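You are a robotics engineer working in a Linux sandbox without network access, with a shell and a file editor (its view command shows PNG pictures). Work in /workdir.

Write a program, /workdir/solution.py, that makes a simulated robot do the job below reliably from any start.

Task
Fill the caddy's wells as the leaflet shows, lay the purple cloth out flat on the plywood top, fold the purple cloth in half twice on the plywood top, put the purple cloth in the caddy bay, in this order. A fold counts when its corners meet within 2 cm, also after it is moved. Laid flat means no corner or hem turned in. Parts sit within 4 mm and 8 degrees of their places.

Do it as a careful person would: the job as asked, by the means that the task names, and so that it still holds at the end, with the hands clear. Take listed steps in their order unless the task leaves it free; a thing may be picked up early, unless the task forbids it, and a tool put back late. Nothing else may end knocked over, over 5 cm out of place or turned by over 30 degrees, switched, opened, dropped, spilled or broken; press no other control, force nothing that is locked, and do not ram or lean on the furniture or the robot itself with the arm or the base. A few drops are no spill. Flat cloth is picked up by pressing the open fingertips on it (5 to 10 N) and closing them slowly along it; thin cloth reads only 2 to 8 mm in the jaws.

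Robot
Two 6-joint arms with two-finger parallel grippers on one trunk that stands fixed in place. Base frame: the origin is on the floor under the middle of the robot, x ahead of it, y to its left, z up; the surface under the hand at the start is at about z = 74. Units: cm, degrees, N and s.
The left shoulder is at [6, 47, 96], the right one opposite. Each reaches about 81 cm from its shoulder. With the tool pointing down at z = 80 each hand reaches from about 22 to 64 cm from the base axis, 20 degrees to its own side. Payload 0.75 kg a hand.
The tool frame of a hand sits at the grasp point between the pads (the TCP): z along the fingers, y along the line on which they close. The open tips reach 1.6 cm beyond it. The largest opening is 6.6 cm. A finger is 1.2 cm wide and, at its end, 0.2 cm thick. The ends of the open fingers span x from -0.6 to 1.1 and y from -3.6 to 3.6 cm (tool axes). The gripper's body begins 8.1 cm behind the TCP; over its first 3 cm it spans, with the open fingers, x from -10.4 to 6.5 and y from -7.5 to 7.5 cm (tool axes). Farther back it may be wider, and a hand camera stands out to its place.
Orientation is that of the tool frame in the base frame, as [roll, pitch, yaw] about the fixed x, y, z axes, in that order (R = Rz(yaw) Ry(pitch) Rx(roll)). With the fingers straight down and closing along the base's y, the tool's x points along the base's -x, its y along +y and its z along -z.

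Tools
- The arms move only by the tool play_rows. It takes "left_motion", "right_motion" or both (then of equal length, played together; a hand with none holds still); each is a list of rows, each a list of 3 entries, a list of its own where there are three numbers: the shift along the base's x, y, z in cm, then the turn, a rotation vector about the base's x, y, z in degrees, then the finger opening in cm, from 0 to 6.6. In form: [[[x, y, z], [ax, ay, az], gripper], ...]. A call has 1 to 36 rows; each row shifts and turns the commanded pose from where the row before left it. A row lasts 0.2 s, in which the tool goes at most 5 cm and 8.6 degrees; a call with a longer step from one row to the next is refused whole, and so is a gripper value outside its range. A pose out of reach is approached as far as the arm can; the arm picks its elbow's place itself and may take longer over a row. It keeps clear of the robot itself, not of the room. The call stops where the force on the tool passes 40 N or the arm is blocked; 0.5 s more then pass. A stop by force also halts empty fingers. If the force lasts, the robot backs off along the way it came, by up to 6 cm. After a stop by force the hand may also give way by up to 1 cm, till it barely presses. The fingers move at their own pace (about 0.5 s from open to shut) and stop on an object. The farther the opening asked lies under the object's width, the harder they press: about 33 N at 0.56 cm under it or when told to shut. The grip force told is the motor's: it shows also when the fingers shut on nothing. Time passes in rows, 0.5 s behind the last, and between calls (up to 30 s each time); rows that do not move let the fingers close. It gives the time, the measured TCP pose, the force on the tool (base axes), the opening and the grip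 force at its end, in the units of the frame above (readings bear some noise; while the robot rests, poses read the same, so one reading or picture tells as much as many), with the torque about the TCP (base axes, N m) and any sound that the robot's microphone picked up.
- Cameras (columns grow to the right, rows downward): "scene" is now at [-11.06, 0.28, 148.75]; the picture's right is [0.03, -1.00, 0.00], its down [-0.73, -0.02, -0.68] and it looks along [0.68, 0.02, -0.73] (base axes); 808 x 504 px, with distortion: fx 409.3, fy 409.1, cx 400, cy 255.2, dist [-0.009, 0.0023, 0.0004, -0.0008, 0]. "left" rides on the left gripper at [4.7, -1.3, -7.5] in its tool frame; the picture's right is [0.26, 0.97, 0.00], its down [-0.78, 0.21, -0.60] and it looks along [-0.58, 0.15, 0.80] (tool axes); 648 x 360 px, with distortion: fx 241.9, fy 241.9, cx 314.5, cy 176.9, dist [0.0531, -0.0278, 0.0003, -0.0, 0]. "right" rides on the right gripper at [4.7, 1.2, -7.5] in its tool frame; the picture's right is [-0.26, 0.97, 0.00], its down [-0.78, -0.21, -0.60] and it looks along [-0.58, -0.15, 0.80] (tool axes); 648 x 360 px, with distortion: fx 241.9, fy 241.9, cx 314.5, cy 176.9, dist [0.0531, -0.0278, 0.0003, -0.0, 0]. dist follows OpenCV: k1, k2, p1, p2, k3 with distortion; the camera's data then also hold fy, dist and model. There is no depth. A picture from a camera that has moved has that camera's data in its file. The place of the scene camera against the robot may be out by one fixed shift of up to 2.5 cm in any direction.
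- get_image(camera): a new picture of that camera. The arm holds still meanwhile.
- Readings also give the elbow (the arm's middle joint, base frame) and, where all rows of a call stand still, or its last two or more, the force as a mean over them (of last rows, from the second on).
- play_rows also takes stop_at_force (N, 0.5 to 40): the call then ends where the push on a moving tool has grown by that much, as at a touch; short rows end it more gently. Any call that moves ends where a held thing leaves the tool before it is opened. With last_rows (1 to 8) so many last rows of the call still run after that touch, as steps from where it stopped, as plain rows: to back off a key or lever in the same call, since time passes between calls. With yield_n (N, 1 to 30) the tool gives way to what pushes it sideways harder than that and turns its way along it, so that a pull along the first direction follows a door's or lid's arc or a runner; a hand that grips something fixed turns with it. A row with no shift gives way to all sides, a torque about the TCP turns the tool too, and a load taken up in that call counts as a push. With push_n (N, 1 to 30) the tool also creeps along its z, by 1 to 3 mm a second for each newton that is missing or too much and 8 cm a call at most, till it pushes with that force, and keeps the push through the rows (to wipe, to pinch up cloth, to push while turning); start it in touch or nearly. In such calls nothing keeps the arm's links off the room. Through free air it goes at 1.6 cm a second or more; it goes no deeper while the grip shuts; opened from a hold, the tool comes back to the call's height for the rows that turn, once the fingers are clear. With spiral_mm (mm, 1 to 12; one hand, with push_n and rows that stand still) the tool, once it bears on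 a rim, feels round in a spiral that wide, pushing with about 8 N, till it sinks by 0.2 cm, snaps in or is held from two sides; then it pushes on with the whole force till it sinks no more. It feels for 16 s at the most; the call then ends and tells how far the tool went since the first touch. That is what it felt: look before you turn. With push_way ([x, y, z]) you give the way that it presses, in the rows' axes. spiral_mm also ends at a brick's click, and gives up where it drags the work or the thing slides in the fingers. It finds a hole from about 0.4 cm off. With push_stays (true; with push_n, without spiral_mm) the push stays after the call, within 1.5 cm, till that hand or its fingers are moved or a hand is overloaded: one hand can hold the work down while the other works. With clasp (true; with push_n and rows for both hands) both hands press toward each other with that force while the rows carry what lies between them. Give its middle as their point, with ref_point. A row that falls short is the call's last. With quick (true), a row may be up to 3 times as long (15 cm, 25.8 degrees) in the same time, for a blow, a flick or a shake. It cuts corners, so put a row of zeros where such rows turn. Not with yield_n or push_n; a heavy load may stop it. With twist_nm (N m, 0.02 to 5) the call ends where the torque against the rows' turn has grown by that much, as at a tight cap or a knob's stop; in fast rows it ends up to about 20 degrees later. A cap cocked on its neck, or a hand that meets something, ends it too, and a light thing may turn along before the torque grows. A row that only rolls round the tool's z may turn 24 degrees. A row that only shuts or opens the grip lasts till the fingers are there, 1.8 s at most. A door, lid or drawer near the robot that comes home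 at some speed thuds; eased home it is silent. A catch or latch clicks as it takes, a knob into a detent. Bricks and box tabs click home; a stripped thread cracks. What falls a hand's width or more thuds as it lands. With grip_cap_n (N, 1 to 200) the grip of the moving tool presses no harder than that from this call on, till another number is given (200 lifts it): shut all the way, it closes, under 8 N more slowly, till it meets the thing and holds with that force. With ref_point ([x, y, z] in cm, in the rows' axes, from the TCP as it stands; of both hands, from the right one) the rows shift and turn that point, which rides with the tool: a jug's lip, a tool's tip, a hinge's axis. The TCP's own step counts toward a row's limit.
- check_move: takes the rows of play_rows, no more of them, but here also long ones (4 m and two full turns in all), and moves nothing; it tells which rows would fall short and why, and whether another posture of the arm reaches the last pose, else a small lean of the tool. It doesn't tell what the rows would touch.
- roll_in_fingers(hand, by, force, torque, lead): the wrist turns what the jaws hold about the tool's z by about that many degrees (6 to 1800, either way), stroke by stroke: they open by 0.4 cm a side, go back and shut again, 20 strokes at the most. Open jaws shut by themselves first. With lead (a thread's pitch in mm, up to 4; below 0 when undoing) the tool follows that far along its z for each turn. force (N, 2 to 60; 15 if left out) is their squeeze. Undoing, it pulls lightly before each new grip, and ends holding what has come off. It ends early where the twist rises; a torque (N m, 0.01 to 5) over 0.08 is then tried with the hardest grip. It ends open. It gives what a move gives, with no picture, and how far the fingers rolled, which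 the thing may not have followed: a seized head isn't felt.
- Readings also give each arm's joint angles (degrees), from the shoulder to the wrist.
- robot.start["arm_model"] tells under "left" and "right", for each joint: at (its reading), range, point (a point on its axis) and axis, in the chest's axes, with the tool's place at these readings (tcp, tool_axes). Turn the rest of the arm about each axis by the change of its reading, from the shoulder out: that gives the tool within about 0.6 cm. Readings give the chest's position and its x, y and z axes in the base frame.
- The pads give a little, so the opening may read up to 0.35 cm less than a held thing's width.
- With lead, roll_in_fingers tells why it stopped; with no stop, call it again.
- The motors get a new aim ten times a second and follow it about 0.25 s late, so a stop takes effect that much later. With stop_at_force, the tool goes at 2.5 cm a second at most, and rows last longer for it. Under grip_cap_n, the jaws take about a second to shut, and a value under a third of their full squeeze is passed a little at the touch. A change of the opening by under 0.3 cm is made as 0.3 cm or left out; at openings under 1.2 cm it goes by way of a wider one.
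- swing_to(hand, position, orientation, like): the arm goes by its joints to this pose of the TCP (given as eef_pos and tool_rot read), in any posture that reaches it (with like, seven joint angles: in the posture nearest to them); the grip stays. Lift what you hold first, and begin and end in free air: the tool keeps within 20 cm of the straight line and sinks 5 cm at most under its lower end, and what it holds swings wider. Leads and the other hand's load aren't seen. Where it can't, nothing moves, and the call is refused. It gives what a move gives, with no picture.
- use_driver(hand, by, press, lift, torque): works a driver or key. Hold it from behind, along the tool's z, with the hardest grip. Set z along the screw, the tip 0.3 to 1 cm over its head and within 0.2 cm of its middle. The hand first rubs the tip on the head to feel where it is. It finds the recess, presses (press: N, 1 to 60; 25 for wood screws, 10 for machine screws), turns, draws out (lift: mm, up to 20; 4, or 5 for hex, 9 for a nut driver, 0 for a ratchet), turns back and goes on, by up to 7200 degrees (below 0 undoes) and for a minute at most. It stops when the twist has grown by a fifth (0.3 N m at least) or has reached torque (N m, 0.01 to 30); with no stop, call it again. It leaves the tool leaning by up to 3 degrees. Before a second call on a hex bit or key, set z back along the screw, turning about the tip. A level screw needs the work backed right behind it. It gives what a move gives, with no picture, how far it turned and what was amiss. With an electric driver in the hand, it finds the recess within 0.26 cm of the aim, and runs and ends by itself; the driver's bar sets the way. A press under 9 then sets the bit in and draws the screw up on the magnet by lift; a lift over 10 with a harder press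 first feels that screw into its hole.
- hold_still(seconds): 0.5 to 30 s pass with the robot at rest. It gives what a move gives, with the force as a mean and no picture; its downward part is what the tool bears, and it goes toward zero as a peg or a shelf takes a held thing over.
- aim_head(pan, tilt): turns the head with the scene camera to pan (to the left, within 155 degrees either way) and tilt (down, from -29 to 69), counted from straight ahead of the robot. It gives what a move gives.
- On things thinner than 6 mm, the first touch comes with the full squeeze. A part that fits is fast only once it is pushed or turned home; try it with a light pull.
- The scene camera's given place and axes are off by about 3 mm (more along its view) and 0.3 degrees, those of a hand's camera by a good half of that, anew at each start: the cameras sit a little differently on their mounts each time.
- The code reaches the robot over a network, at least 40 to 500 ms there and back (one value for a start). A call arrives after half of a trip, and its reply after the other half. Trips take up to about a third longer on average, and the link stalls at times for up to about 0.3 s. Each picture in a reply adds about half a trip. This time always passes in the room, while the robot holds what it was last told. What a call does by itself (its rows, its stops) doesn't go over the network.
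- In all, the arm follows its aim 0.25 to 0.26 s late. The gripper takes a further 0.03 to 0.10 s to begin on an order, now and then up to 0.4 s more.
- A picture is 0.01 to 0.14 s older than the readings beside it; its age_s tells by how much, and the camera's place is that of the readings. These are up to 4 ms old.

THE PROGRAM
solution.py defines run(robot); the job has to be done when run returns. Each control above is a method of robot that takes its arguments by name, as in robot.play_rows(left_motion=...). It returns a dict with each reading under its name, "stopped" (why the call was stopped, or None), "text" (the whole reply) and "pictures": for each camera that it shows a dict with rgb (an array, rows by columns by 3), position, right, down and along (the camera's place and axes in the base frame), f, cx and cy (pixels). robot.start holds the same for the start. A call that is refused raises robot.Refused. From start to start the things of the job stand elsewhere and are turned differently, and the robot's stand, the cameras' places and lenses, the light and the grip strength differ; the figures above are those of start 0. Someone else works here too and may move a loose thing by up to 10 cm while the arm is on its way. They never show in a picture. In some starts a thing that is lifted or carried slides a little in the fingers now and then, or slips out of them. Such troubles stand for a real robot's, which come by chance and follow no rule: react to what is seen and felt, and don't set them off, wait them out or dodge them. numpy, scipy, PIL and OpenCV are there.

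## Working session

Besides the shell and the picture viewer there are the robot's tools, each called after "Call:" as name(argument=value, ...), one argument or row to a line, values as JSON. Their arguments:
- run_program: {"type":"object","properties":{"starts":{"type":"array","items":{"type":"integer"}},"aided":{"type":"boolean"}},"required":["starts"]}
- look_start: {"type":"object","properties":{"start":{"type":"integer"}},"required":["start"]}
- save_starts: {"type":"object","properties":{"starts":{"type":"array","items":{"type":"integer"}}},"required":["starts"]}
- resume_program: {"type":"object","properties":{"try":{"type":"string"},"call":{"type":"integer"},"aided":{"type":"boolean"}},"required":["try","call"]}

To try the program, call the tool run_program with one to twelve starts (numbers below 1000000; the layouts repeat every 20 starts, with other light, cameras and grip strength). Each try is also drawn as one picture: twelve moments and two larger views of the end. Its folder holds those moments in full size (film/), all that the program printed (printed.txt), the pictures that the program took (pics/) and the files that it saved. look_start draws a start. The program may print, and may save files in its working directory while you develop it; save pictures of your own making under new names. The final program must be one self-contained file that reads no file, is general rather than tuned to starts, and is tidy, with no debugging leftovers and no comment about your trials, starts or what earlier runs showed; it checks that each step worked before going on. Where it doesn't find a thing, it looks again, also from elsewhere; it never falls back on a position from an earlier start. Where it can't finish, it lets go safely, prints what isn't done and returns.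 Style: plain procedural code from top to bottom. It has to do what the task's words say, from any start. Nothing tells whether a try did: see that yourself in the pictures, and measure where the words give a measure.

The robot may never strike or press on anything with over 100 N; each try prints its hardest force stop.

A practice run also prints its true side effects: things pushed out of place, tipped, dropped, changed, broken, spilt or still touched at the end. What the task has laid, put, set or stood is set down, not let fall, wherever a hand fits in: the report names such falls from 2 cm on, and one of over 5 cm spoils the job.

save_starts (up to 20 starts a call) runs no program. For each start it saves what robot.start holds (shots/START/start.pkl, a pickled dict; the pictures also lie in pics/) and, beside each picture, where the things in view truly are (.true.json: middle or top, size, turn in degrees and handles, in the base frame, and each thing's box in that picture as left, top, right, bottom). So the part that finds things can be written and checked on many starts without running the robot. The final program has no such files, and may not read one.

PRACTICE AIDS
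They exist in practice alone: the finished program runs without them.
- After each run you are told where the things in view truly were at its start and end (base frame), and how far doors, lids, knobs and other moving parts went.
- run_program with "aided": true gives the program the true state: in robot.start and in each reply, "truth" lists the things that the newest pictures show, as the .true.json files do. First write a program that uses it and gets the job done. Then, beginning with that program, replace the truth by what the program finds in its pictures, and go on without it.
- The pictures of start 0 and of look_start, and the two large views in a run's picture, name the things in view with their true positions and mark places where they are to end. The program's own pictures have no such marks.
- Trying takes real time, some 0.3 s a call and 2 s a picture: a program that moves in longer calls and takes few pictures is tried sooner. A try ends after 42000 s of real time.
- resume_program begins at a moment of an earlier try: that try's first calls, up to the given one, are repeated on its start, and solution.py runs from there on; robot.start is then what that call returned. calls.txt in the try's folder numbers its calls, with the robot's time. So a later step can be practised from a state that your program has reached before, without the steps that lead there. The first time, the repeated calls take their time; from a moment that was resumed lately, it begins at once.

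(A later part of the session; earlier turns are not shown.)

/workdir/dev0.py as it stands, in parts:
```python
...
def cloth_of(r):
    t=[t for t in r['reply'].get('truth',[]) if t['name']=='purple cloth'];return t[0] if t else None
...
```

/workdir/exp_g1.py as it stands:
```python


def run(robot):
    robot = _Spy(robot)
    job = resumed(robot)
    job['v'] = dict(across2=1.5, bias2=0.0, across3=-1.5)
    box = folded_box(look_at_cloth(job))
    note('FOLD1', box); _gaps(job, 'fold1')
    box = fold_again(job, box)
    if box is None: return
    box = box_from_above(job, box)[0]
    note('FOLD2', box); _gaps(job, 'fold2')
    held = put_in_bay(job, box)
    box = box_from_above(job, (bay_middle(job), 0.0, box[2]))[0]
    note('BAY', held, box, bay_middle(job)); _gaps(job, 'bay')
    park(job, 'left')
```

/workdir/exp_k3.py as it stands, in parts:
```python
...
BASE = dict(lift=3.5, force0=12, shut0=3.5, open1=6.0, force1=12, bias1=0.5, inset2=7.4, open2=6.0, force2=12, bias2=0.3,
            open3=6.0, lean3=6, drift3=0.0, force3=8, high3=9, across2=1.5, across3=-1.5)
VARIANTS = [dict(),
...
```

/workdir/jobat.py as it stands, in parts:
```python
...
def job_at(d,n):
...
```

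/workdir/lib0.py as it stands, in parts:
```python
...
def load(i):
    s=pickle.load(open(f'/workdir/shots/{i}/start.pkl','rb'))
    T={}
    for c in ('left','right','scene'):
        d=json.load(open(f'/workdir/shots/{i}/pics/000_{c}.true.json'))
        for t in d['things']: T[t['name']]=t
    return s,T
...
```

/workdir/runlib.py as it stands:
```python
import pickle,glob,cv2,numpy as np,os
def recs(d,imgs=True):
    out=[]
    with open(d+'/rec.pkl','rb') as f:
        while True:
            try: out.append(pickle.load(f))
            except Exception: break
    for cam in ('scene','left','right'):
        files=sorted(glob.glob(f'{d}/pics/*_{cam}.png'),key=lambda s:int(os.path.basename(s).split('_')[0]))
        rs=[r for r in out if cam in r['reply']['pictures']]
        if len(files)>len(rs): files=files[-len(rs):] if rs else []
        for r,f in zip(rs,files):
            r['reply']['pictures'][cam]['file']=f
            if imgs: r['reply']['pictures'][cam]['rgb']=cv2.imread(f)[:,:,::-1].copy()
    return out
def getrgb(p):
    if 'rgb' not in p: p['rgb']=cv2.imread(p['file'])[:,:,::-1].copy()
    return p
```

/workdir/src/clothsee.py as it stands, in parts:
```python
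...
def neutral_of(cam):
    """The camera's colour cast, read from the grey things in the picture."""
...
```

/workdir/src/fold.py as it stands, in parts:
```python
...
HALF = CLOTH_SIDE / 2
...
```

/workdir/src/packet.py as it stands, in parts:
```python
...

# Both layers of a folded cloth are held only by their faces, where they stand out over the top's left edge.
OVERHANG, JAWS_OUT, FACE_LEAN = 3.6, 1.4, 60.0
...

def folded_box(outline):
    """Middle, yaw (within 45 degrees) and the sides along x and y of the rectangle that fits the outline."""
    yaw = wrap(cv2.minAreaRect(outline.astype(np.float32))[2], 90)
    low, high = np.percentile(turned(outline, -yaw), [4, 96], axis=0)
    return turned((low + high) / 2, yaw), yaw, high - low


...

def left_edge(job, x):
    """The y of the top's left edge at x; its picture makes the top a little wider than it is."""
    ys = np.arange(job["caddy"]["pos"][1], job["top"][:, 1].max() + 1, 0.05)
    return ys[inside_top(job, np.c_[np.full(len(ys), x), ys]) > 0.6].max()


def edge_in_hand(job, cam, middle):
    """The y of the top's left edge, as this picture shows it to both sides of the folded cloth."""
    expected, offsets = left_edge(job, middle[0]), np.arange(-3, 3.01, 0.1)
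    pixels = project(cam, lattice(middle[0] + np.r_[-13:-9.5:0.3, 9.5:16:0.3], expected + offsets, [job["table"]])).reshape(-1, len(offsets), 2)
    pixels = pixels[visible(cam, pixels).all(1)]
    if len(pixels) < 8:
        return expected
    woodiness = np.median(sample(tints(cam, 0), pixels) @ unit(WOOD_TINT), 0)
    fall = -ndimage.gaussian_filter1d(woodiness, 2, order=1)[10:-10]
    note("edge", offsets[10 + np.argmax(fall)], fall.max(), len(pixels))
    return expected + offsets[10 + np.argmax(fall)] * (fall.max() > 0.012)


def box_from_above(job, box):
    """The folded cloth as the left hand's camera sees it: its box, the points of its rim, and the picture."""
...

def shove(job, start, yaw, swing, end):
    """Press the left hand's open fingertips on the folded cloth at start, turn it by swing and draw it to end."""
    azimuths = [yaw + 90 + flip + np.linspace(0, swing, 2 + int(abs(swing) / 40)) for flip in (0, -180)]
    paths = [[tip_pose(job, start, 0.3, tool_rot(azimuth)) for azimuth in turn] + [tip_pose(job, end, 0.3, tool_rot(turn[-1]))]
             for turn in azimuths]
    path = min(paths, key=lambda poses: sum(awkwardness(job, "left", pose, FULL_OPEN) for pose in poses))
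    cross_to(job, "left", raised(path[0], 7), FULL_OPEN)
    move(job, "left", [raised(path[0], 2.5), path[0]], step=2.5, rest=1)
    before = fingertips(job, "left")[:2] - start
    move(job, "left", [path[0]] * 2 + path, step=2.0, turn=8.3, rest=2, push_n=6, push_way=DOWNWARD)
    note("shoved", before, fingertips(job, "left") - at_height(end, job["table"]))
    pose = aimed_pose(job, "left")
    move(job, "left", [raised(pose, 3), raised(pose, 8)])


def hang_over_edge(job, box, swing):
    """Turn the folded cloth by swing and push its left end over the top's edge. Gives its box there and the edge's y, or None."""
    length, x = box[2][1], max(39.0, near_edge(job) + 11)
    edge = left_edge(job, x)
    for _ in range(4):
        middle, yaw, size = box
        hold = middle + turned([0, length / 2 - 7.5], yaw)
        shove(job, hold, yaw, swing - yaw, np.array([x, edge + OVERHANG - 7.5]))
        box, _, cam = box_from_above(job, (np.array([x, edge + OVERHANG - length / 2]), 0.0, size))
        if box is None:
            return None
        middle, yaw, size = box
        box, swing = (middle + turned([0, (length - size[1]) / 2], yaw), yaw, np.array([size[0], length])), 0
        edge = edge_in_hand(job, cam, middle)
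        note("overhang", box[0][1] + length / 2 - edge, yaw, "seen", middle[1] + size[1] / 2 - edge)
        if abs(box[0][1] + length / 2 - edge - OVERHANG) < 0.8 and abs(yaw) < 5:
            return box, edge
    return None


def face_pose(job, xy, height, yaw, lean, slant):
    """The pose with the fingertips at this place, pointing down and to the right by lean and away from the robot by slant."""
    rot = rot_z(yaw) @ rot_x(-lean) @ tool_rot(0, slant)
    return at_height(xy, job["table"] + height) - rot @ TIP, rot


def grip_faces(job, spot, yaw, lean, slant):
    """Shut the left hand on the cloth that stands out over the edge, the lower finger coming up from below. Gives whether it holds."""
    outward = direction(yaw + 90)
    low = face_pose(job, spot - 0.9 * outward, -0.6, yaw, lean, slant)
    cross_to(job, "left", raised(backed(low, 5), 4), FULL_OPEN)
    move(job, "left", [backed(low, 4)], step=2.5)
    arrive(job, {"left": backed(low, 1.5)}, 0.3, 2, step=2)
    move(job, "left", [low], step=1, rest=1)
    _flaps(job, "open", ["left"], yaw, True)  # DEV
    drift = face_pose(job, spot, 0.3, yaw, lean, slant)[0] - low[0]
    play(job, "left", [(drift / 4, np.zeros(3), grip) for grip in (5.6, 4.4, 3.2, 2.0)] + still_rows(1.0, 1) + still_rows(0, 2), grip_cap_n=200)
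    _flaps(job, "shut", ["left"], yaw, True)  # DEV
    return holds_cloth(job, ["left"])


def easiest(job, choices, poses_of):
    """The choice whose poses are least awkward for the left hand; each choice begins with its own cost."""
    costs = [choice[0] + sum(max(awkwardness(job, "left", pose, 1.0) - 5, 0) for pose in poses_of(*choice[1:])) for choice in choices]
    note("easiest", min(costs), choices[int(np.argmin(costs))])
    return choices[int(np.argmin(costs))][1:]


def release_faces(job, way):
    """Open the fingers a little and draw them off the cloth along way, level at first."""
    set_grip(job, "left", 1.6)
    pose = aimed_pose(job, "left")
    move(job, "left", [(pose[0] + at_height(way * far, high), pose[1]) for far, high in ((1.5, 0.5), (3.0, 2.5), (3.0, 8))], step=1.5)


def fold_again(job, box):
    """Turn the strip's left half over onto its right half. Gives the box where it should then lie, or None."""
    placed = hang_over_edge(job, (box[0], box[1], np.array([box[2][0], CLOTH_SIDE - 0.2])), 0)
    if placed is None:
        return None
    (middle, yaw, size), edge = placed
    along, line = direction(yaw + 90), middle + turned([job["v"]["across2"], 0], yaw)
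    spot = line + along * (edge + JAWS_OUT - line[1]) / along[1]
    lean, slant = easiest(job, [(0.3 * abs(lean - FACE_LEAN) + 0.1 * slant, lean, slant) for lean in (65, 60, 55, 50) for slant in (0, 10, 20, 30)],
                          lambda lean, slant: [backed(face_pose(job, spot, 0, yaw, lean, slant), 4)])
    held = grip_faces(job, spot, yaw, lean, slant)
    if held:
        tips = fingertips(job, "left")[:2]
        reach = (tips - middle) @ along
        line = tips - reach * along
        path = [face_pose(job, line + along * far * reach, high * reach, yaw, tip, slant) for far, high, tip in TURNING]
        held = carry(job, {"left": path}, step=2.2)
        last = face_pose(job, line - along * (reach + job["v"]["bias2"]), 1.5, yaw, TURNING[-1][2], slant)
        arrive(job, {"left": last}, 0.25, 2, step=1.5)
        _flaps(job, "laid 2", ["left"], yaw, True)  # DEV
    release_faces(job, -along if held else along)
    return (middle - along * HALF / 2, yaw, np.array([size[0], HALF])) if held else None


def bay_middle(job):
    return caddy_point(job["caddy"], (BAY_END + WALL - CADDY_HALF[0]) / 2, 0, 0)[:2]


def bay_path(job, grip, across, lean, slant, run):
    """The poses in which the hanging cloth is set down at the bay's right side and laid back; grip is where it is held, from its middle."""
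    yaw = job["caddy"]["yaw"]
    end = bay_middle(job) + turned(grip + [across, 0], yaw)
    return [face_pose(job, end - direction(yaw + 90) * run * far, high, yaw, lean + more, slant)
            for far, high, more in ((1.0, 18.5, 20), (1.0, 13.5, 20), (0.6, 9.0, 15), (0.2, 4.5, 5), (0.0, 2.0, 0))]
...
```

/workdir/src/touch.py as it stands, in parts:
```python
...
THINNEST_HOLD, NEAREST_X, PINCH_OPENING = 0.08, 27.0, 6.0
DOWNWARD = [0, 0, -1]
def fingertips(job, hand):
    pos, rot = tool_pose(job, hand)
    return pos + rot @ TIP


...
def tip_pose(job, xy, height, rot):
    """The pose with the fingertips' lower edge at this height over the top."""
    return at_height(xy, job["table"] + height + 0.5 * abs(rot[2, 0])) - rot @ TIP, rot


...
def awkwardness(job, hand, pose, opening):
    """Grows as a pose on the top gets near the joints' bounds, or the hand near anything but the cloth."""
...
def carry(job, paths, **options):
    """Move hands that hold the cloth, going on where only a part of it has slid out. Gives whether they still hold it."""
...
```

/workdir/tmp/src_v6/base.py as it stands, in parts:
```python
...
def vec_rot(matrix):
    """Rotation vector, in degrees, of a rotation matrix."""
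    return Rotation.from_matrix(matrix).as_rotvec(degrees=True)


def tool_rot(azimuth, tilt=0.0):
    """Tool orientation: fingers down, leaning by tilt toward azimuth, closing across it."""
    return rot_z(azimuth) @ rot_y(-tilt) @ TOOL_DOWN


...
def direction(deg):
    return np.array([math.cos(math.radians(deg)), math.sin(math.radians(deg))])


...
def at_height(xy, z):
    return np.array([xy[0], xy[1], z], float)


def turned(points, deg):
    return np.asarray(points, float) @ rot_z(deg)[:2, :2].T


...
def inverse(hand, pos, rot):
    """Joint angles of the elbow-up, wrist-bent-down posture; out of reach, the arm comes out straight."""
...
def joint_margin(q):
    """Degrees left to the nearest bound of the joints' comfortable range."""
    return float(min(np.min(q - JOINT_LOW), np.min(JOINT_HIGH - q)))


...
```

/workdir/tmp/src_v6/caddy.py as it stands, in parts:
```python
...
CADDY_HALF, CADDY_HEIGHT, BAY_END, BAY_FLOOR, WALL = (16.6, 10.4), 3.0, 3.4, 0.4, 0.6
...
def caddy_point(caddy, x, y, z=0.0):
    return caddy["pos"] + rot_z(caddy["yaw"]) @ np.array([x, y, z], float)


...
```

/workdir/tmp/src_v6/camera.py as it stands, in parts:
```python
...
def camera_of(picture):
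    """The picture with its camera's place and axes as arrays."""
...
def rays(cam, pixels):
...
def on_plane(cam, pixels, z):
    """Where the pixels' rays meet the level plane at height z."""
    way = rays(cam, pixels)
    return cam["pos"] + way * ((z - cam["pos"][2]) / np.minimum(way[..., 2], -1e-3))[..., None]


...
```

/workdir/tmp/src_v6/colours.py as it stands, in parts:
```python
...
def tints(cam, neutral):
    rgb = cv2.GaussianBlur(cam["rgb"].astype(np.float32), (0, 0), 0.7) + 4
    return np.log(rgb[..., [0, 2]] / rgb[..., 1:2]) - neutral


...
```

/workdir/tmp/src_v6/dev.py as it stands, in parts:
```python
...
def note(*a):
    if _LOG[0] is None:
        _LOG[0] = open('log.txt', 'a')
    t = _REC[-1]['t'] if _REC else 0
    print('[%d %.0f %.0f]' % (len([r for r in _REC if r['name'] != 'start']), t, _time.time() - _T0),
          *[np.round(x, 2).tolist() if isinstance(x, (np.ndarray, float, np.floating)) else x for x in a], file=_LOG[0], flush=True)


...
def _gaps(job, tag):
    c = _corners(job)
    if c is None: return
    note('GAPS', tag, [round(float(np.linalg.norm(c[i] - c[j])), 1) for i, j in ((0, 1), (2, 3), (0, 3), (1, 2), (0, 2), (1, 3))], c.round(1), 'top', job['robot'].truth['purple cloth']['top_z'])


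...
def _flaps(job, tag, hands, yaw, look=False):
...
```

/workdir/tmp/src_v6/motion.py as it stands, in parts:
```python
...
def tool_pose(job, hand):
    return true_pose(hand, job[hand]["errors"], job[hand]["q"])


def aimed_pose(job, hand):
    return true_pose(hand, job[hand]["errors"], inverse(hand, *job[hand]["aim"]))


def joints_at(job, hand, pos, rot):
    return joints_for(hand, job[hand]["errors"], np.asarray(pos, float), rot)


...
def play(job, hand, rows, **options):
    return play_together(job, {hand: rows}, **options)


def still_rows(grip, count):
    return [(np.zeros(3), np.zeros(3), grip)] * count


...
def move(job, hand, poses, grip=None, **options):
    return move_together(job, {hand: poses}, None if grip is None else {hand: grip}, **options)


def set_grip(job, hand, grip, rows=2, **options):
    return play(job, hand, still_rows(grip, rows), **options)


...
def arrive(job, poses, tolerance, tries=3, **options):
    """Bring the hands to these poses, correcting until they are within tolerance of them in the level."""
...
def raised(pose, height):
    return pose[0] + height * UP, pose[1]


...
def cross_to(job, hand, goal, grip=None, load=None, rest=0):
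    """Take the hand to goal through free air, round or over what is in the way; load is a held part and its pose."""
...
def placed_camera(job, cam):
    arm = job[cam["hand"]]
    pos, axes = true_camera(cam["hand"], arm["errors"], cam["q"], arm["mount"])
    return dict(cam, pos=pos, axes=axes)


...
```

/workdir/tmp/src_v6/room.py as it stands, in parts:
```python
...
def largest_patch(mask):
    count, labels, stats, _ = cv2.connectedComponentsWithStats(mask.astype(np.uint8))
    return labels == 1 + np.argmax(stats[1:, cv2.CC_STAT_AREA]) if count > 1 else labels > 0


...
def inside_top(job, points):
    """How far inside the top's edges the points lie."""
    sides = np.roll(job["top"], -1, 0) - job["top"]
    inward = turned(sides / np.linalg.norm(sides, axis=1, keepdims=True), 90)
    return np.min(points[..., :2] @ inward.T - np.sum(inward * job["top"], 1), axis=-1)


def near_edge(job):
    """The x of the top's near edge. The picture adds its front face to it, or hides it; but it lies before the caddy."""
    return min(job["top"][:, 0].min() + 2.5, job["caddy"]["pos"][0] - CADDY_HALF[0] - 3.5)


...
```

View /workdir/tmp/a.png

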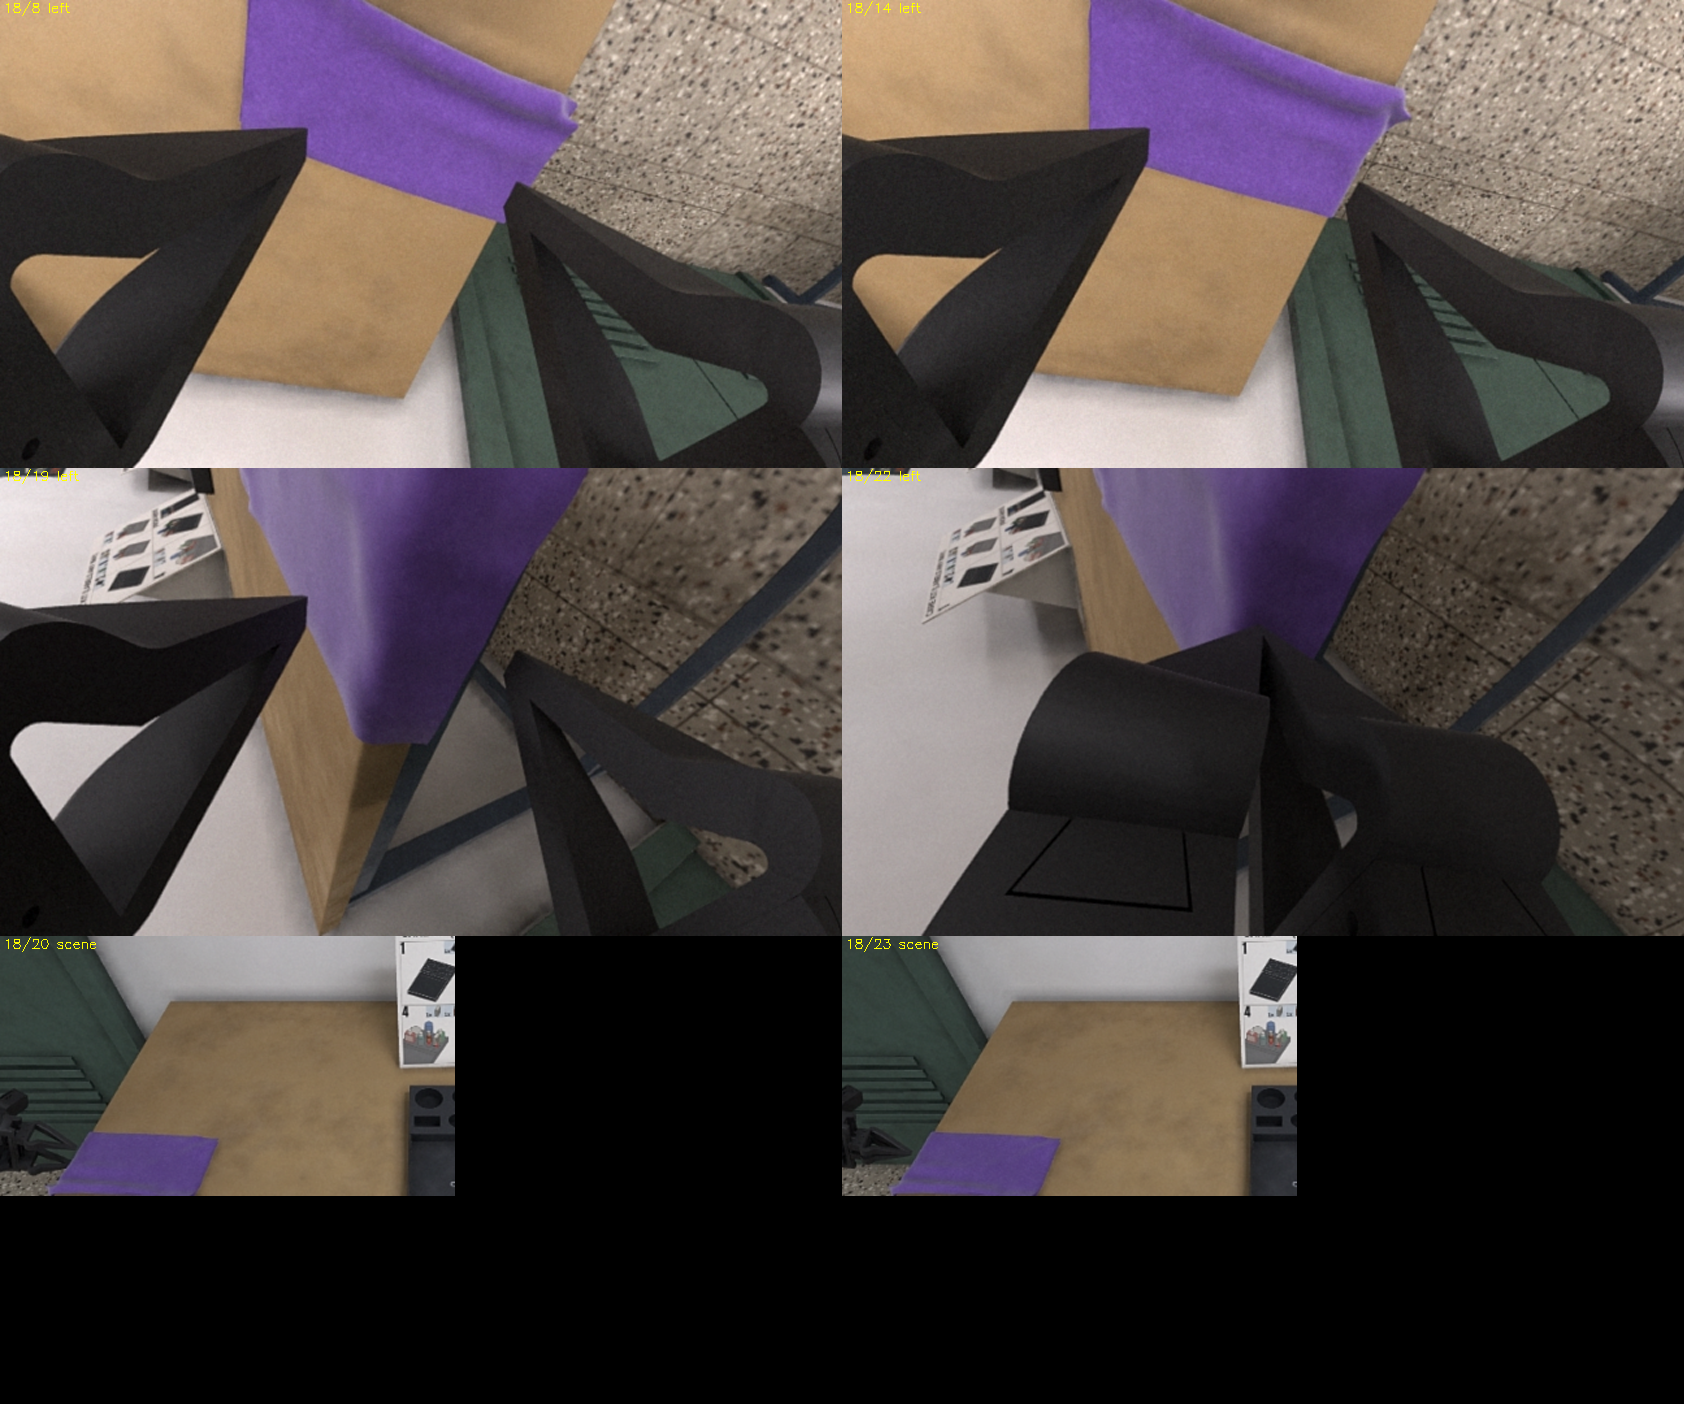

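```bash
cd /workdir; cat > t44.py <<'E'
from dev0 import *
S,T=lib0.load(18);print(T['plywood top'])
R=recs('runs/027_start18',False)
for i,r in enumerate(R):
    t=cloth_of(r)
    if t: print(i,r['name'],t['own_corners'],t['corners'])
E
python3 t44.py | cut -c1-260
```

```text
{'name': 'plywood top', 'top': [56.0, 0.0, 74.0], 'size': [128.0, 70.0], 'yaw': -90.0}
0 start [[42.0, 37.5, 74.1], [41.0, 37.3, 74.1], [40.5, 7.7, 74.1], [41.4, 7.9, 74.1]] [[41.4, 7.9, 74.1], [42.0, 37.5, 74.1], [28.1, 37.0, 74.1], [27.3, 8.2, 75.6]]
1 play_rows [[42.0, 37.5, 74.1], [41.0, 37.3, 74.1], [40.5, 7.7, 74.1], [41.4, 7.9, 74.1]] [[41.4, 7.9, 74.1], [42.0, 37.5, 74.1], [28.1, 37.0, 74.1], [27.3, 8.2, 75.6]]
2 get_image [[42.0, 37.5, 74.1], [41.0, 37.3, 74.1], [40.5, 7.7, 74.1], [41.4, 7.9, 74.1]] [[41.4, 7.9, 74.1], [42.0, 37.5, 74.1], [28.1, 37.0, 74.1], [27.3, 8.2, 75.6]]
3 play_rows [[42.0, 37.5, 74.1], [41.0, 37.3, 74.1], [40.5, 7.7, 74.1], [41.4, 7.9, 74.1]] [[41.4, 7.9, 74.1], [42.0, 37.5, 74.1], [28.1, 37.0, 74.1], [27.3, 8.2, 75.6]]
4 play_rows [[42.0, 37.5, 74.1], [41.0, 37.3, 74.1], [40.5, 7.7, 74.1], [41.4, 7.9, 74.1]] [[41.4, 7.9, 74.1], [42.0, 37.5, 74.1], [28.1, 37.0, 74.1], [27.3, 8.2, 75.6]]
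5 play_rows [[46.8, 65.7, 74.1], [45.7, 65.5, 74.1], [42.3, 36.1, 74.1], [43.2, 36.2, 74.1]] [[46.8, 65.7, 74.1], [32.7, 66.6, 73.7], [29.1, 38.0, 75.6], [43.2, 36.2, 74.1]]
6 play_rows [[46.8, 65.7, 74.1], [45.7, 65.5, 74.1], [42.3, 36.1, 74.1], [43.2, 36.2, 74.1]] [[46.8, 65.7, 74.1], [32.7, 66.6, 73.7], [29.1, 38.0, 75.6], [43.2, 36.2, 74.1]]
7 play_rows [[46.8, 65.7, 74.1], [45.7, 65.5, 74.1], [42.3, 36.1, 74.1], [43.2, 36.2, 74.1]] [[46.8, 65.7, 74.1], [32.7, 66.6, 73.7], [29.1, 38.0, 75.6], [43.2, 36.2, 74.1]]
8 get_image [[46.8, 65.7, 74.1], [45.7, 65.5, 74.1], [42.3, 36.1, 74.1], [43.2, 36.2, 74.1]] [[46.8, 65.7, 74.1], [32.7, 66.6, 73.7], [29.1, 38.0, 75.6], [43.2, 36.2, 74.1]]
9 play_rows [[46.8, 65.7, 74.1], [45.7, 65.5, 74.1], [42.3, 36.1, 74.1], [43.2, 36.2, 74.1]] [[46.8, 65.7, 74.1], [32.7, 66.6, 73.7], [29.1, 38.0, 75.6], [43.2, 36.2, 74.1]]
10 play_rows [[46.8, 65.7, 74.1], [45.7, 65.5, 74.1], [42.3, 36.1, 74.1], [43.2, 36.2, 74.1]] [[46.8, 65.7, 74.1], [32.7, 66.7, 73.7], [29.1, 38.0, 75.6], [43.2, 36.2, 74.1]]
11 play_rows [[47.0, 66.5, 71.8], [45.8, 65.8, 71.6], [44.4, 38.1, 74.1], [45.3, 38.3, 74.1]] [[47.0, 66.5, 71.8], [32.8, 66.9, 72.0], [31.2, 39.2, 75.6], [45.3, 38.3, 74.1]]
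12 play_rows [[46.9, 66.2, 71.4], [45.7, 65.5, 71.3], [44.5, 38.2, 74.1], [45.4, 38.4, 74.1]] [[46.9, 66.2, 71.4], [32.8, 67.0, 72.0], [31.2, 39.2, 75.6], [45.4, 38.4, 74.1]]
13 play_rows [[46.9, 66.2, 71.4], [45.7, 65.5, 71.3], [44.5, 38.2, 74.1], [45.4, 38.4, 74.1]] [[46.9, 66.2, 71.4], [32.8, 67.0, 72.0], [31.2, 39.2, 75.6], [45.4, 38.4, 74.1]]
14 get_image [[46.9, 66.2, 71.4], [45.7, 65.5, 71.3], [44.5, 38.2, 74.1], [45.4, 38.4, 74.1]] [[46.9, 66.2, 71.4], [32.8, 67.0, 72.0], [31.2, 39.2, 75.6], [45.4, 38.4, 74.1]]
15 play_rows [[46.9, 66.2, 71.4], [45.7, 65.5, 71.3], [44.5, 38.2, 74.1], [45.4, 38.4, 74.1]] [[46.9, 66.2, 71.4], [32.8, 67.0, 72.0], [31.2, 39.2, 75.6], [45.4, 38.4, 74.1]]
16 play_rows [[46.9, 66.2, 71.4], [45.7, 65.5, 71.3], [44.5, 38.2, 74.1], [45.4, 38.4, 74.1]] [[46.9, 66.2, 71.4], [32.8, 67.0, 72.0], [31.2, 39.2, 75.6], [45.4, 38.4, 74.1]]
17 play_rows [[46.9, 66.2, 71.4], [45.7, 65.5, 71.3], [44.5, 38.2, 74.1], [45.4, 38.4, 74.1]] [[46.9, 66.2, 71.4], [32.8, 67.0, 72.0], [31.2, 39.2, 75.6], [45.4, 38.4, 74.1]]
18 play_rows [[46.9, 66.2, 71.4], [45.7, 65.5, 71.3], [44.5, 38.2, 74.1], [45.4, 38.4, 74.1]] [[46.9, 66.2, 71.4], [32.8, 67.0, 72.0], [31.2, 39.2, 75.6], [45.4, 38.4, 74.1]]
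19 get_image [[46.9, 66.2, 71.4], [45.7, 65.5, 71.3], [44.5, 38.2, 74.1], [45.4, 38.4, 74.1]] [[46.9, 66.2, 71.4], [32.8, 67.0, 72.0], [31.2, 39.2, 75.6], [45.4, 38.4, 74.1]]
20 get_image [[46.9, 66.2, 71.4], [45.7, 65.5, 71.3], [44.5, 38.2, 74.1], [45.4, 38.4, 74.1]] [[46.9, 66.2, 71.4], [32.8, 67.0, 72.0], [31.2, 39.2, 75.6], [45.4, 38.4, 74.1]]
21 play_rows [[46.9, 66.4, 71.6], [45.7, 65.6, 71.3], [44.5, 38.2, 74.1], [45.4, 38.4, 74.1]] [[46.9, 66.4, 71.6], [32.8, 66.9, 71.8], [31.2, 39.2, 75.6], [45.4, 38.4, 74.1]]
22 get_image [[46.9, 66.5, 71.6], [45.7, 65.6, 71.3], [44.5, 38.2, 74.1], [45.4, 38.4, 74.1]] [[46.9, 66.5, 71.6], [32.8, 66.9, 71.9], [31.2, 39.2, 75.6], [45.4, 38.4, 74.1]]
23 get_image [[46.9, 66.5, 71.6], [45.7, 65.6, 71.3], [44.5, 38.2, 74.1], [45.4, 38.4, 74.1]] [[46.9, 66.5, 71.6], [32.8, 66.9, 71.9], [31.2, 39.2, 75.6], [45.4, 38.4, 74.1]]
24 play_rows [[46.9, 66.4, 71.6], [45.7, 65.6, 71.3], [44.5, 38.2, 74.1], [45.4, 38.4, 74.1]] [[46.9, 66.4, 71.6], [32.8, 66.9, 71.8], [31.2, 39.2, 75.6], [45.4, 38.4, 74.1]]
25 play_rows [[46.9, 66.4, 71.6], [45.7, 65.6, 71.3], [44.5, 38.2, 74.1], [45.4, 38.4, 74.1]] [[46.9, 66.4, 71.6], [32.8, 66.9, 71.8], [31.2, 39.2, 75.6], [45.4, 38.4, 74.1]]
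```

```bash
cd /workdir; cat > t45.py <<'E'
from dev0 import *
import jobat
job,truth,call=jobat.job_at('026_start18',86)
R=recs('runs/027_start18',False)
def hc(i):
    cam=camera_of(getrgb(R[i]['reply']['pictures']['left']));arm=job['left']
    rot=cam['axes'].T@arm['mount'][1];pos=cam['pos']-rot@arm['mount'][0]
    cam.update(q=inverse('left',pos,rot),hand='left');return placed_camera(job,cam)
print(job['shift'])
c=hc(8);print(c['pos']);
print('locker floor',on_plane(c,np.array([[500,222],[700,222],[780,250],[520,226]])/1.3,0)-job['shift'])
print('edge',on_plane(c,np.array([[612,0],[572,85],[497,226],[404,397]])/1.3,74)-job['shift'])
c=hc(19);print(c['pos'])
print('edge19',on_plane(c,(np.array([[360,745],[340,840],[323,932]])-[0,468])/1.3,74)-job['shift'])
for p in ([408,745],[375,830],[345,905]):
    w=rays(c,(np.array(p)-[0,468])/1.3);print('lower',c['pos']+w*(65.0+job['shift'][1]-c['pos'][1])/w[1]-job['shift'])
for i in (0,2,6,3,1,15):
    S,T=lib0.load(i);cam=camera_of(S['pictures']['scene']);rgb=cam['rgb'].astype(float)
    t=tints(cam,neutral_of(cam));g=((t[...,0]<-.15)&(t[...,1]<0)&(t[...,1]>-.25));g[:,300:]=0
    g=largest_patch(cv2.morphologyEx(g.astype(np.uint8),cv2.MORPH_OPEN,np.ones((5,5))))
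    cols=[u for u in range(0,300,12) if g[:,u].any()]
    P=on_plane(cam,np.array([[u,np.flatnonzero(g[:,u]).max()] for u in cols]),0)[:,:2]-T['caddy bay']['top'][:2]
    print(i,P.round(0).tolist())
E
python3 t45.py
```

```text
[0.07 1.38 0.  ]
[ 28.45  50.69 105.02]
locker floor [[ 90.42 103.48   0.  ]
 [ 70.29 179.37   0.  ]
 [ 73.51 223.65   0.  ]
 [ 90.19 112.15   0.  ]]
edge [[24.92 64.71 74.  ]
 [31.15 65.12 74.  ]
 [47.34 65.21 74.  ]
 [90.84 64.63 74.  ]]
[35.93 73.75 78.76]
edge19 [[47.97 64.68 74.  ]
 [58.91 64.8  74.  ]
 [85.41 65.64 74.  ]]
lower [48.7  65.   71.35]
lower [59.29 65.   71.34]
lower [80.24 65.   71.47]
0 [[60.0, 194.0], [61.0, 190.0], [138.0, 236.0], [144.0, 232.0], [148.0, 227.0], [148.0, 220.0], [147.0, 212.0], [142.0, 202.0], [140.0, 194.0], [142.0, 188.0], [146.0, 182.0], [151.0, 177.0], [151.0, 170.0], [152.0, 163.0]]
2 [[152.0, 274.0], [153.0, 266.0], [154.0, 259.0], [155.0, 251.0], [155.0, 243.0], [155.0, 234.0], [153.0, 225.0], [158.0, 219.0], [163.0, 214.0], [167.0, 208.0], [172.0, 202.0], [177.0, 196.0]]
6 [[67.0, 217.0], [62.0, 208.0], [62.0, 202.0], [135.0, 237.0], [138.0, 232.0], [142.0, 226.0], [142.0, 219.0], [139.0, 210.0], [133.0, 200.0], [133.0, 193.0], [137.0, 187.0], [142.0, 182.0], [143.0, 174.0], [144.0, 167.0], [142.0, 159.0], [146.0, 153.0]]
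3 [[77.0, 281.0], [73.0, 269.0], [68.0, 256.0], [62.0, 244.0], [58.0, 233.0], [59.0, 226.0], [66.0, 223.0], [68.0, 216.0], [63.0, 204.0], [183.0, 274.0], [179.0, 261.0], [178.0, 250.0], [181.0, 241.0], [186.0, 234.0], [190.0, 225.0], [189.0, 214.0], [189.0, 204.0]]
1 [[56.0, 217.0], [72.0, 225.0], [99.0, 241.0], [104.0, 237.0], [108.0, 233.0], [109.0, 226.0], [109.0, 218.0], [106.0, 209.0], [105.0, 201.0], [107.0, 195.0], [112.0, 190.0], [117.0, 185.0], [119.0, 179.0], [119.0, 170.0], [120.0, 163.0], [127.0, 159.0], [135.0, 154.0]]
15 [[62.0, 199.0], [59.0, 192.0], [147.0, 230.0], [150.0, 225.0], [151.0, 218.0], [151.0, 211.0], [148.0, 202.0], [142.0, 193.0], [142.0, 185.0], [145.0, 179.0], [148.0, 173.0], [147.0, 166.0]]
```

```bash
cd /workdir
python3 - <<'E'
s=open('src/packet.py').read()
a=s.index('# Both layers');b=s.index('def folded_box')
s=s[:a]+'''# All layers of a folded cloth are held only by their faces, where they stand out over the top's left edge.
HEM_OVERHANG, FOLD_OVERHANG, JAWS_OUT, FACE_LEAN = 2.0, 2.7, 0.25, 75
# The way of the fingertips in the second fold: as shares of their reach from its line, along and up, and the tool's lean.
TURNING = ((0.8, 0.27, 50), (0.5, 0.55, 25), (0.0, 0.82, -5), (-0.5, 0.62, -35), (-0.88, 0.28, -45))


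'''+s[b:]
a=s.index('def left_edge');b=s.index('def edge_in_hand')
s=s[:a]+'''def left_edge(job, x):
    """The y of the top's left edge at x, as the head sees it."""
    ys = np.arange(job["caddy"]["pos"][1], job["top"][:, 1].max() + 1, 0.05)
    return ys[inside_top(job, np.c_[np.full(len(ys), x), ys]) > -0.3].max()


'''+s[b:]
a=s.index('def shove');b=s.index('def face_pose')
s=s[:a]+'''def shove(job, start, yaw, swing, end):
    """Press the left hand's open fingertips on the folded cloth at start, turn it by swing and draw it to end."""
    azimuths = [yaw + 90 + flip + np.linspace(0, swing, 2 + int(abs(swing) / 40)) for flip in (0, -180)]
    paths = [[tip_pose(job, start, 0.3, tool_rot(azimuth)) for azimuth in turn] + [tip_pose(job, end, 0.3, tool_rot(turn[-1]))]
             for turn in azimuths]
    path = min(paths, key=lambda poses: sum(awkwardness(job, "left", pose, 4.0) for pose in poses))
    pressing = {"step": 2.2, "turn": 8.3, "rest": 2, "push_n": job["v"]["force_s"], "push_way": DOWNWARD}
    cross_to(job, "left", raised(path[0], 6), job["v"]["open_s"])
    move(job, "left", [raised(path[0], 2.5), path[0]], step=2.5, rest=1)
    goal = fingertips(job, "left")[:2] + end - start
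    move(job, "left", [path[0]] * 3 + path, **pressing)
    short = at_height(goal - fingertips(job, "left")[:2], 0)
    if abs(short[1]) > 0.2:
        pos, rot = aimed_pose(job, "left")
        move(job, "left", [(pos + short, rot)], **pressing)
    note("shoved", short, goal - fingertips(job, "left")[:2], vec_rot(tool_pose(job, "left")[1] @ path[-1][1].T))
    pose = aimed_pose(job, "left")
    move(job, "left", [raised(pose, 3), raised(pose, 8)])


def hang_over_edge(job, box, swing, overhang, tolerance):
    """Turn the folded cloth by swing and push its left end over the top's edge. Gives its box there and the edge's y, or None."""
    length, x = box[2][1], max(box[0][0], 34.0, near_edge(job) + 9)
    edge, shy = left_edge(job, x), 0.2
    for _ in range(5):
        middle, yaw, size = box
        shove(job, middle + turned([0, length / 2 - 7], yaw), yaw, swing - yaw, np.array([x, edge + overhang - shy - 7]))
        box, _, cam = box_from_above(job, (np.array([x, edge + overhang - length / 2]), 0.0, size))
        if box is None:
            return None
        middle, yaw, size = box
        box, swing, shy = (middle + turned([0, (length - size[1]) / 2], yaw), yaw, np.array([size[0], length])), 0, 0
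        edge, x = edge_in_hand(job, cam, middle), box[0][0] - length / 2 * math.sin(math.radians(yaw))
        note("overhang", box[0][1] + length / 2 - edge, yaw, "seen", middle[1] + size[1] / 2 - edge); _gaps(job, "shoved")
        if abs(box[0][1] + length / 2 - edge - overhang) < tolerance and abs(yaw) < 4:
            return box, edge
    return None


'''+s[b:]
a=s.index('def grip_faces');b=s.index('def easiest')
s=s[:a]+'''def below_rim(job, spot, gap, height, yaw, lean, slant):
    """The pose with the lower of the open fingertips this far outside the top's edge, and this high."""
    pos, rot = face_pose(job, spot + [0, gap + 0.5 * abs(math.sin(math.radians(slant)))], height, yaw, lean, slant)
    return pos - rot[:, 1] * PINCH_OPENING / 2, rot


def grip_faces(job, spot, *attitude):
    """Shut the left hand on the cloth that stands out at this spot of the edge, the lower finger rising along the top's side."""
    cross_to(job, "left", below_rim(job, spot, 4, 2.5, *attitude), PINCH_OPENING)
    move(job, "left", [below_rim(job, spot, 4, -2.3, *attitude)], step=2.5)
    arrive(job, {"left": below_rim(job, spot, 1.2, -2.3, *attitude)}, 0.25, 2, step=1.5)
    low = below_rim(job, spot, JAWS_OUT, -1.9, *attitude)
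    move(job, "left", [low], step=0.6, rest=1)
    _flaps(job, "open", ["left"], attitude[0], True)  # DEV
    drift = face_pose(job, spot + [0, JAWS_OUT], 0.4, *attitude)[0] - low[0]
    play(job, "left", [(drift / 5, np.zeros(3), grip) for grip in (5.0, 4.0, 3.0, 2.0, 1.0)] + still_rows(0, 2), grip_cap_n=200)
    _flaps(job, "shut", ["left"], attitude[0], True)  # DEV
    return THINNEST_HOLD < job["left"]["opening"] < 2.0


'''+s[b:]
a=s.index('def release_faces')
s=s[:a]+'''def release_faces(job, way):
    """Open the fingers a little and draw them off the cloth along way, level at first."""
    set_grip(job, "left", job["left"]["opening"] + 1.3)
    pose = aimed_pose(job, "left")
    move(job, "left", [(pose[0] + at_height(way * far, high), pose[1]) for far, high in ((1.5, 0.5), (3.0, 2.5), (3.0, 8))], step=1.5)


def fold_again(job, box):
    """Turn the strip's left half over onto its right half. Gives the box where it should then lie, or None."""
    placed = hang_over_edge(job, box, 0, HEM_OVERHANG, 0.35)
    if placed is None:
        return None
    (middle, yaw, size), edge = placed
    along, line = direction(yaw + 90), middle + turned([job["v"]["across2"], 0], yaw)
    spot = line + along * (edge - line[1]) / along[1]
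    lean, slant = easiest(job, [(0.3 * abs(lean - FACE_LEAN) + 0.1 * slant, lean, slant) for lean in range(55, 81, 5) for slant in (0, 10, 20, 30)],
                          lambda lean, slant: [below_rim(job, spot, 4, -2.3, yaw, lean, slant)])
    held = grip_faces(job, spot, yaw, lean, slant)
    if held:
        tips = fingertips(job, "left")[:2]
        reach = (tips - middle) @ along
        line = tips - reach * along
        path = [face_pose(job, line + along * far * reach, high * reach, yaw, tip, slant) for far, high, tip in TURNING]
        held = carry(job, {"left": path}, step=2.2)
        last = face_pose(job, line - along * (reach + job["v"]["bias2"]), 1.5, yaw, TURNING[-1][2], slant)
        arrive(job, {"left": last}, 0.25, 2, step=1.5)
        _flaps(job, "laid 2", ["left"], yaw, True)  # DEV
    release_faces(job, -along if held else along)
    return (middle - along * HALF / 2, yaw, np.array([size[0], HALF])) if held else None


def bay_middle(job):
    return caddy_point(job["caddy"], (BAY_END + WALL - CADDY_HALF[0]) / 2, 0, 0)[:2]


def bay_path(job, grip, across, lean, slant, run):
    """The poses in which the hanging cloth is set down at the bay's right side and laid back; grip is where it is held, from its middle."""
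    yaw, hanging = job["caddy"]["yaw"], HALF / 2 + grip[1] - 0.8
    end = bay_middle(job) + turned(grip + [across, (11 - run) / 3], yaw)
    stops = ((1.0, hanging + 5.5, 20), (1.0, hanging + 1.2, 20), (0.55, hanging - 1.5, 20), (0.3, hanging - 4.5, 15), (0.1, 4.5, 5), (0.0, 2.0, 0))
    return [face_pose(job, end - direction(yaw + 90) * run * far, high, yaw, lean + more, slant) for far, high, more in stops]


def put_in_bay(job, box):
    """Take the folded cloth by its last fold and lay it in the bay. Gives whether the hand held it to the end."""
    placed = hang_over_edge(job, box, job["v"]["swing3"], *((HEM_OVERHANG + 0.3, 0.35) if job["v"]["swing3"] else (FOLD_OVERHANG, 0.6)))
    if placed is None:
        return False
    (middle, yaw, size), edge = placed
    along, line = direction(yaw + 90), middle + turned([job["v"]["across3"], 0], yaw)
    spot = line + along * (edge - line[1]) / along[1]
    grip = turned(spot - middle, -yaw) + [0, JAWS_OUT]
    choices = [(0.1 * abs(slant) + 3 * abs(across) + 0.3 * abs(lean - 40) + 2 * (11 - run), across, lean, slant, run)
               for across in (-1, 0, 1) for lean in (30, 40, 50) for slant in range(-20, 41, 10) for run in (11, 8)]
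    choice = easiest(job, choices, lambda *choice: bay_path(job, grip, *choice) + [below_rim(job, spot, 4, -2.3, yaw, 60, choice[2])])
    lean, = easiest(job, [(0.3 * abs(lean - FACE_LEAN), lean) for lean in range(55, 81, 5)],
                    lambda lean: [below_rim(job, spot, 4, -2.3, yaw, lean, choice[2])])
    held = grip_faces(job, spot, yaw, lean, choice[2])
    if held:
        path = [face_pose(job, spot - along * far, high, yaw, lean, choice[2]) for far, high, lean in ((1.5, 5, 50), (7, 12, 35), (13, 18, 35))]
        laying = bay_path(job, grip, *choice)
        held = carry(job, {"left": path + [(np.mean([path[-1][0], laying[0][0]], 0), path[-1][1])] + laying[:1]}, step=3, rest=2)
        _flaps(job, "hung 3", ["left"], 0, True)  # DEV
        held = held and carry(job, {"left": laying[1:3]}, step=1.4, rest=1)
        _flaps(job, "landed 3", ["left"], 0, True)  # DEV
        held = held and carry(job, {"left": laying[3:]}, step=1.6, rest=2)
        _flaps(job, "laid 3", ["left"], 0, True)  # DEV
    release_faces(job, 0.6 * along)
    return held
'''
open('src/packet.py','w').write(s)
for f in ('exp_g1.py',):
    s=open(f).read().replace("dict(across2=1.5, bias2=0.0, across3=-1.5)","dict(across2=1.0, bias2=0.0, across3=0, swing3=0, force_s=12, open_s=4.0)");open(f,'w').write(s)
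s=open('exp_k3.py').read().replace("across2=1.5, across3=-1.5","across2=1.0, across3=0, swing3=0, force_s=12, open_s=4.0");open('exp_k3.py','w').write(s)
E
./mk.sh exp_k3.py; for l in 0 1 2 3 6 12; do python3 fake4.py $l | tail -1 | cut -c1-200; grep "easiest\|overhang" /tmp/log.txt | cut -c1-120; done; ./mk.sh tmp/res.py exp_g1.py
```

```text
2746 solution.py
{('left', 'things'): (1.6, [29.0, 7.0, 76.0]), ('left', 'caddy'): (0.6, [36.0, -2.0, 77.0]), ('left', 'margin'): (0.6, [38.0, 71.0, 75.0]), ('right', 'things'): (1.7, [39.0, 5.0, 76.0]), ('right', 'ca
[55 114 3] overhang 1.49 0.06 seen 1.36
[61 126 3] overhang 1.7 0.66 seen 1.57
[61 126 3] easiest 2.0 (2.0, 75, 20)
[84 163 3] overhang 2.2 0.83 seen 2.2
[84 163 4] easiest 0.0 (0.0, 0, 40, 0, 11)
[84 163 4] easiest 3.0 (3.0, 65)
{('left', 'things'): (2.1, [47.0, 6.0, 76.0]), ('left', 'caddy'): (0.6, [45.0, -3.0, 77.0]), ('left', 'margin'): (-2.1, [40.0, 52.0, 87.0]), ('right', 'things'): (1.2, [47.0, 6.0, 77.0]), ('right', 'c
[55 113 4] overhang 1.58 0.44 seen 1.4
[61 125 4] overhang 1.7 0.62 seen 1.52
[61 125 4] easiest 3.0 (3.0, 75, 30)
[84 163 4] overhang 2.2 0.68 seen 2.2
[84 163 5] easiest 0.0 (0.0, 0, 40, 0, 11)
[84 163 5] easiest 4.5 (4.5, 60)
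{('left', 'things'): (0.6, [27.0, 16.0, 76.0]), ('left', 'caddy'): (0.6, [35.0, 5.0, 77.0]), ('left', 'margin'): (-2.9, [38.0, 77.0, 75.0]), ('right', 'things'): (-0.2, [50.0, 15.0, 86.0]), ('right', 
[55 112 3] overhang 1.59 0.61 seen 1.37
[61 124 3] overhang 1.7 0.65 seen 1.45
[61 124 3] easiest 6.0 (6.0, 65, 30)
[84 162 3] overhang 2.2 0.71 seen 2.21
[84 162 3] easiest 202.92 (0.0, 0, 40, 0, 11)
[84 162 3] easiest 203.82 (6.0, 55)
{('left', 'things'): (0.6, [27.0, 11.0, 76.0]), ('left', 'caddy'): (0.6, [32.0, 2.0, 77.0]), ('left', 'margin'): (-0.8, [38.0, 57.0, 87.0]), ('right', 'things'): (1.1, [35.0, 11.0, 76.0]), ('right', '
[55 112 3] overhang 1.61 0.68 seen 1.33
[61 124 3] overhang 1.7 0.62 seen 1.41
[61 124 3] easiest 4.5 (4.5, 70, 30)
[84 162 3] overhang 2.2 0.76 seen 2.2
[84 162 3] easiest 12.51 (0.0, 0, 40, 0, 11)
[84 162 3] easiest 6.0 (6.0, 55)
{('left', 'things'): (2.1, [30.0, 27.0, 77.0]), ('left', 'caddy'): (0.1, [39.0, -11.0, 78.0]), ('left', 'margin'): (-0.9, [33.0, -10.0, 89.0]), ('right', 'things'): (2.1, [30.0, -1.0, 77.0]), ('right'
[55 115 3] overhang 1.58 0.68 seen 1.4
[61 127 3] overhang 1.7 0.71 seen 1.51
[61 127 3] easiest 0.0 (0.0, 75, 0)
[84 164 3] overhang 2.2 0.6 seen 2.22
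[84 164 3] easiest 31.92 (11.0, 0, 30, 20, 8)
[84 164 3] easiest 0.0 (0.0, 75)
{('left', 'things'): (1.5, [43.0, 1.0, 76.0]), ('left', 'caddy'): (0.6, [40.0, -7.0, 77.0]), ('left', 'margin'): (-0.9, [29.0, -5.0, 94.0]), ('right', 'things'): (2.1, [30.0, 1.0, 77.0]), ('right', 'c
[55 114 3] overhang 1.59 0.66 seen 1.38
[61 127 3] overhang 1.69 0.68 seen 1.49
[61 127 3] easiest 1.0 (1.0, 75, 10)
[84 163 3] overhang 2.2 0.75 seen 2.2
[84 163 3] easiest 0.0 (0.0, 0, 40, 0, 11)
[84 163 3] easiest 1.5 (1.5, 70)
2731 solution.py
```

```bash
cd /workdir; cat > t46.py <<'E'
from dev0 import *
for by in (0,-5,-10):
  for x in (32,35,38,41,44):
    job={'table':74.,'left':{'errors':np.zeros(20)}};spot=np.array([x+1,by+75.]);row=[]
    for slant in (0,10,20,30,40):
        ok=[l for l in range(40,86,5) if joint_margin(joints_at(job,'left',*below_rim(job,spot,3,-2.3,0,l,slant)))>0]
        line=spot-[0,13];m=min(joint_margin(joints_at(job,'left',*face_pose(job,line+[0,f*13],h*13,0,t,slant))) for f,h,t in TURNING)
        row.append((max(ok,default=0),round(m)))
    print(by,x,row)
print(joints_at(job,'left',*below_rim(job,np.array([38,75.]),3,-2.3,0,70,10)),joints_at(job,'left',*below_rim(job,np.array([38,75.]),3,-2.3,0,70,30)))
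S,T=lib0.load(0);print([(j['at'],j['range']) for j in S['arm_model']['left']['joints']] if 'joints' in S['arm_model']['left'] else S['arm_model']['left'])
E
python3 t46.py
```

```text
0 32 [(55, 15), (60, 18), (65, 12), (65, 6), (70, -19)]
0 35 [(50, 13), (55, 16), (60, 12), (65, 4), (70, -17)]
0 38 [(45, 9), (50, 13), (55, 13), (60, 3), (65, -15)]
0 41 [(40, 5), (45, 10), (50, 14), (60, 3), (65, -12)]
0 44 [(0, 0), (40, 6), (50, 11), (55, 4), (60, -9)]
-5 32 [(65, 21), (70, 22), (70, 10), (75, 0), (80, 2)]
-5 35 [(60, 19), (65, 22), (70, 10), (75, -1), (80, 0)]
-5 38 [(55, 16), (60, 19), (65, 11), (70, -2), (75, -2)]
-5 41 [(50, 12), (55, 17), (65, 13), (70, -1), (75, -4)]
-5 44 [(45, 8), (50, 13), (60, 15), (65, 0), (70, -6)]
-10 32 [(75, 26), (75, 22), (80, 10), (85, -4), (85, -24)]
-10 35 [(70, 24), (75, 23), (80, 10), (80, -4), (85, -35)]
-10 38 [(65, 21), (70, 24), (75, 11), (80, -4), (85, -41)]
-10 41 [(60, 18), (65, 22), (70, 12), (75, -3), (80, -45)]
-10 44 [(55, 14), (60, 19), (70, 14), (75, -1), (80, -46)]
[-60.03  81.97  32.52  45.47 120.73 -50.07] [-65.62  69.68  61.56  53.99 101.94 -60.76]
{'at': [55.39, 32.75, 0.0, 51.76, 0.1, 96.57, 55.06], 'range': [[-175.0, 175.0], [-104.0, 70.0], [0.0, 0.0], [2.0, 178.0], [-175.0, 175.0], [-105.0, 126.0], [-175.0, 175.0]], 'point': [[6.0, 47.0, -4.8], [6.0, 47.0, 0.0], [6.0, 47.0, 0.0], [18.06, 29.52, 22.01], [29.37, 13.14, 23.92], [35.03, 4.95, 24.88], [34.9, 5.1, 14.41]], 'axis': [[0.0, 0.0, -1.0], [0.823, 0.5681, 0.0], [0.0, 0.0, 0.0], [0.823, 0.5681, 0.0], [-0.5654, 0.8192, -0.0957], [0.8231, 0.5679, -0.0017], [0.0121, -0.0145, 0.9998]], 'slides': [False, False, False, False, False, False, False], 'tcp': [34.79, 5.24, 4.91], 'tool_axes': [[-0.9999, 0.005, 0.0113], [0.0052, 0.9999, 0.0145], [-0.0113, 0.0145, -0.9998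]]}
```

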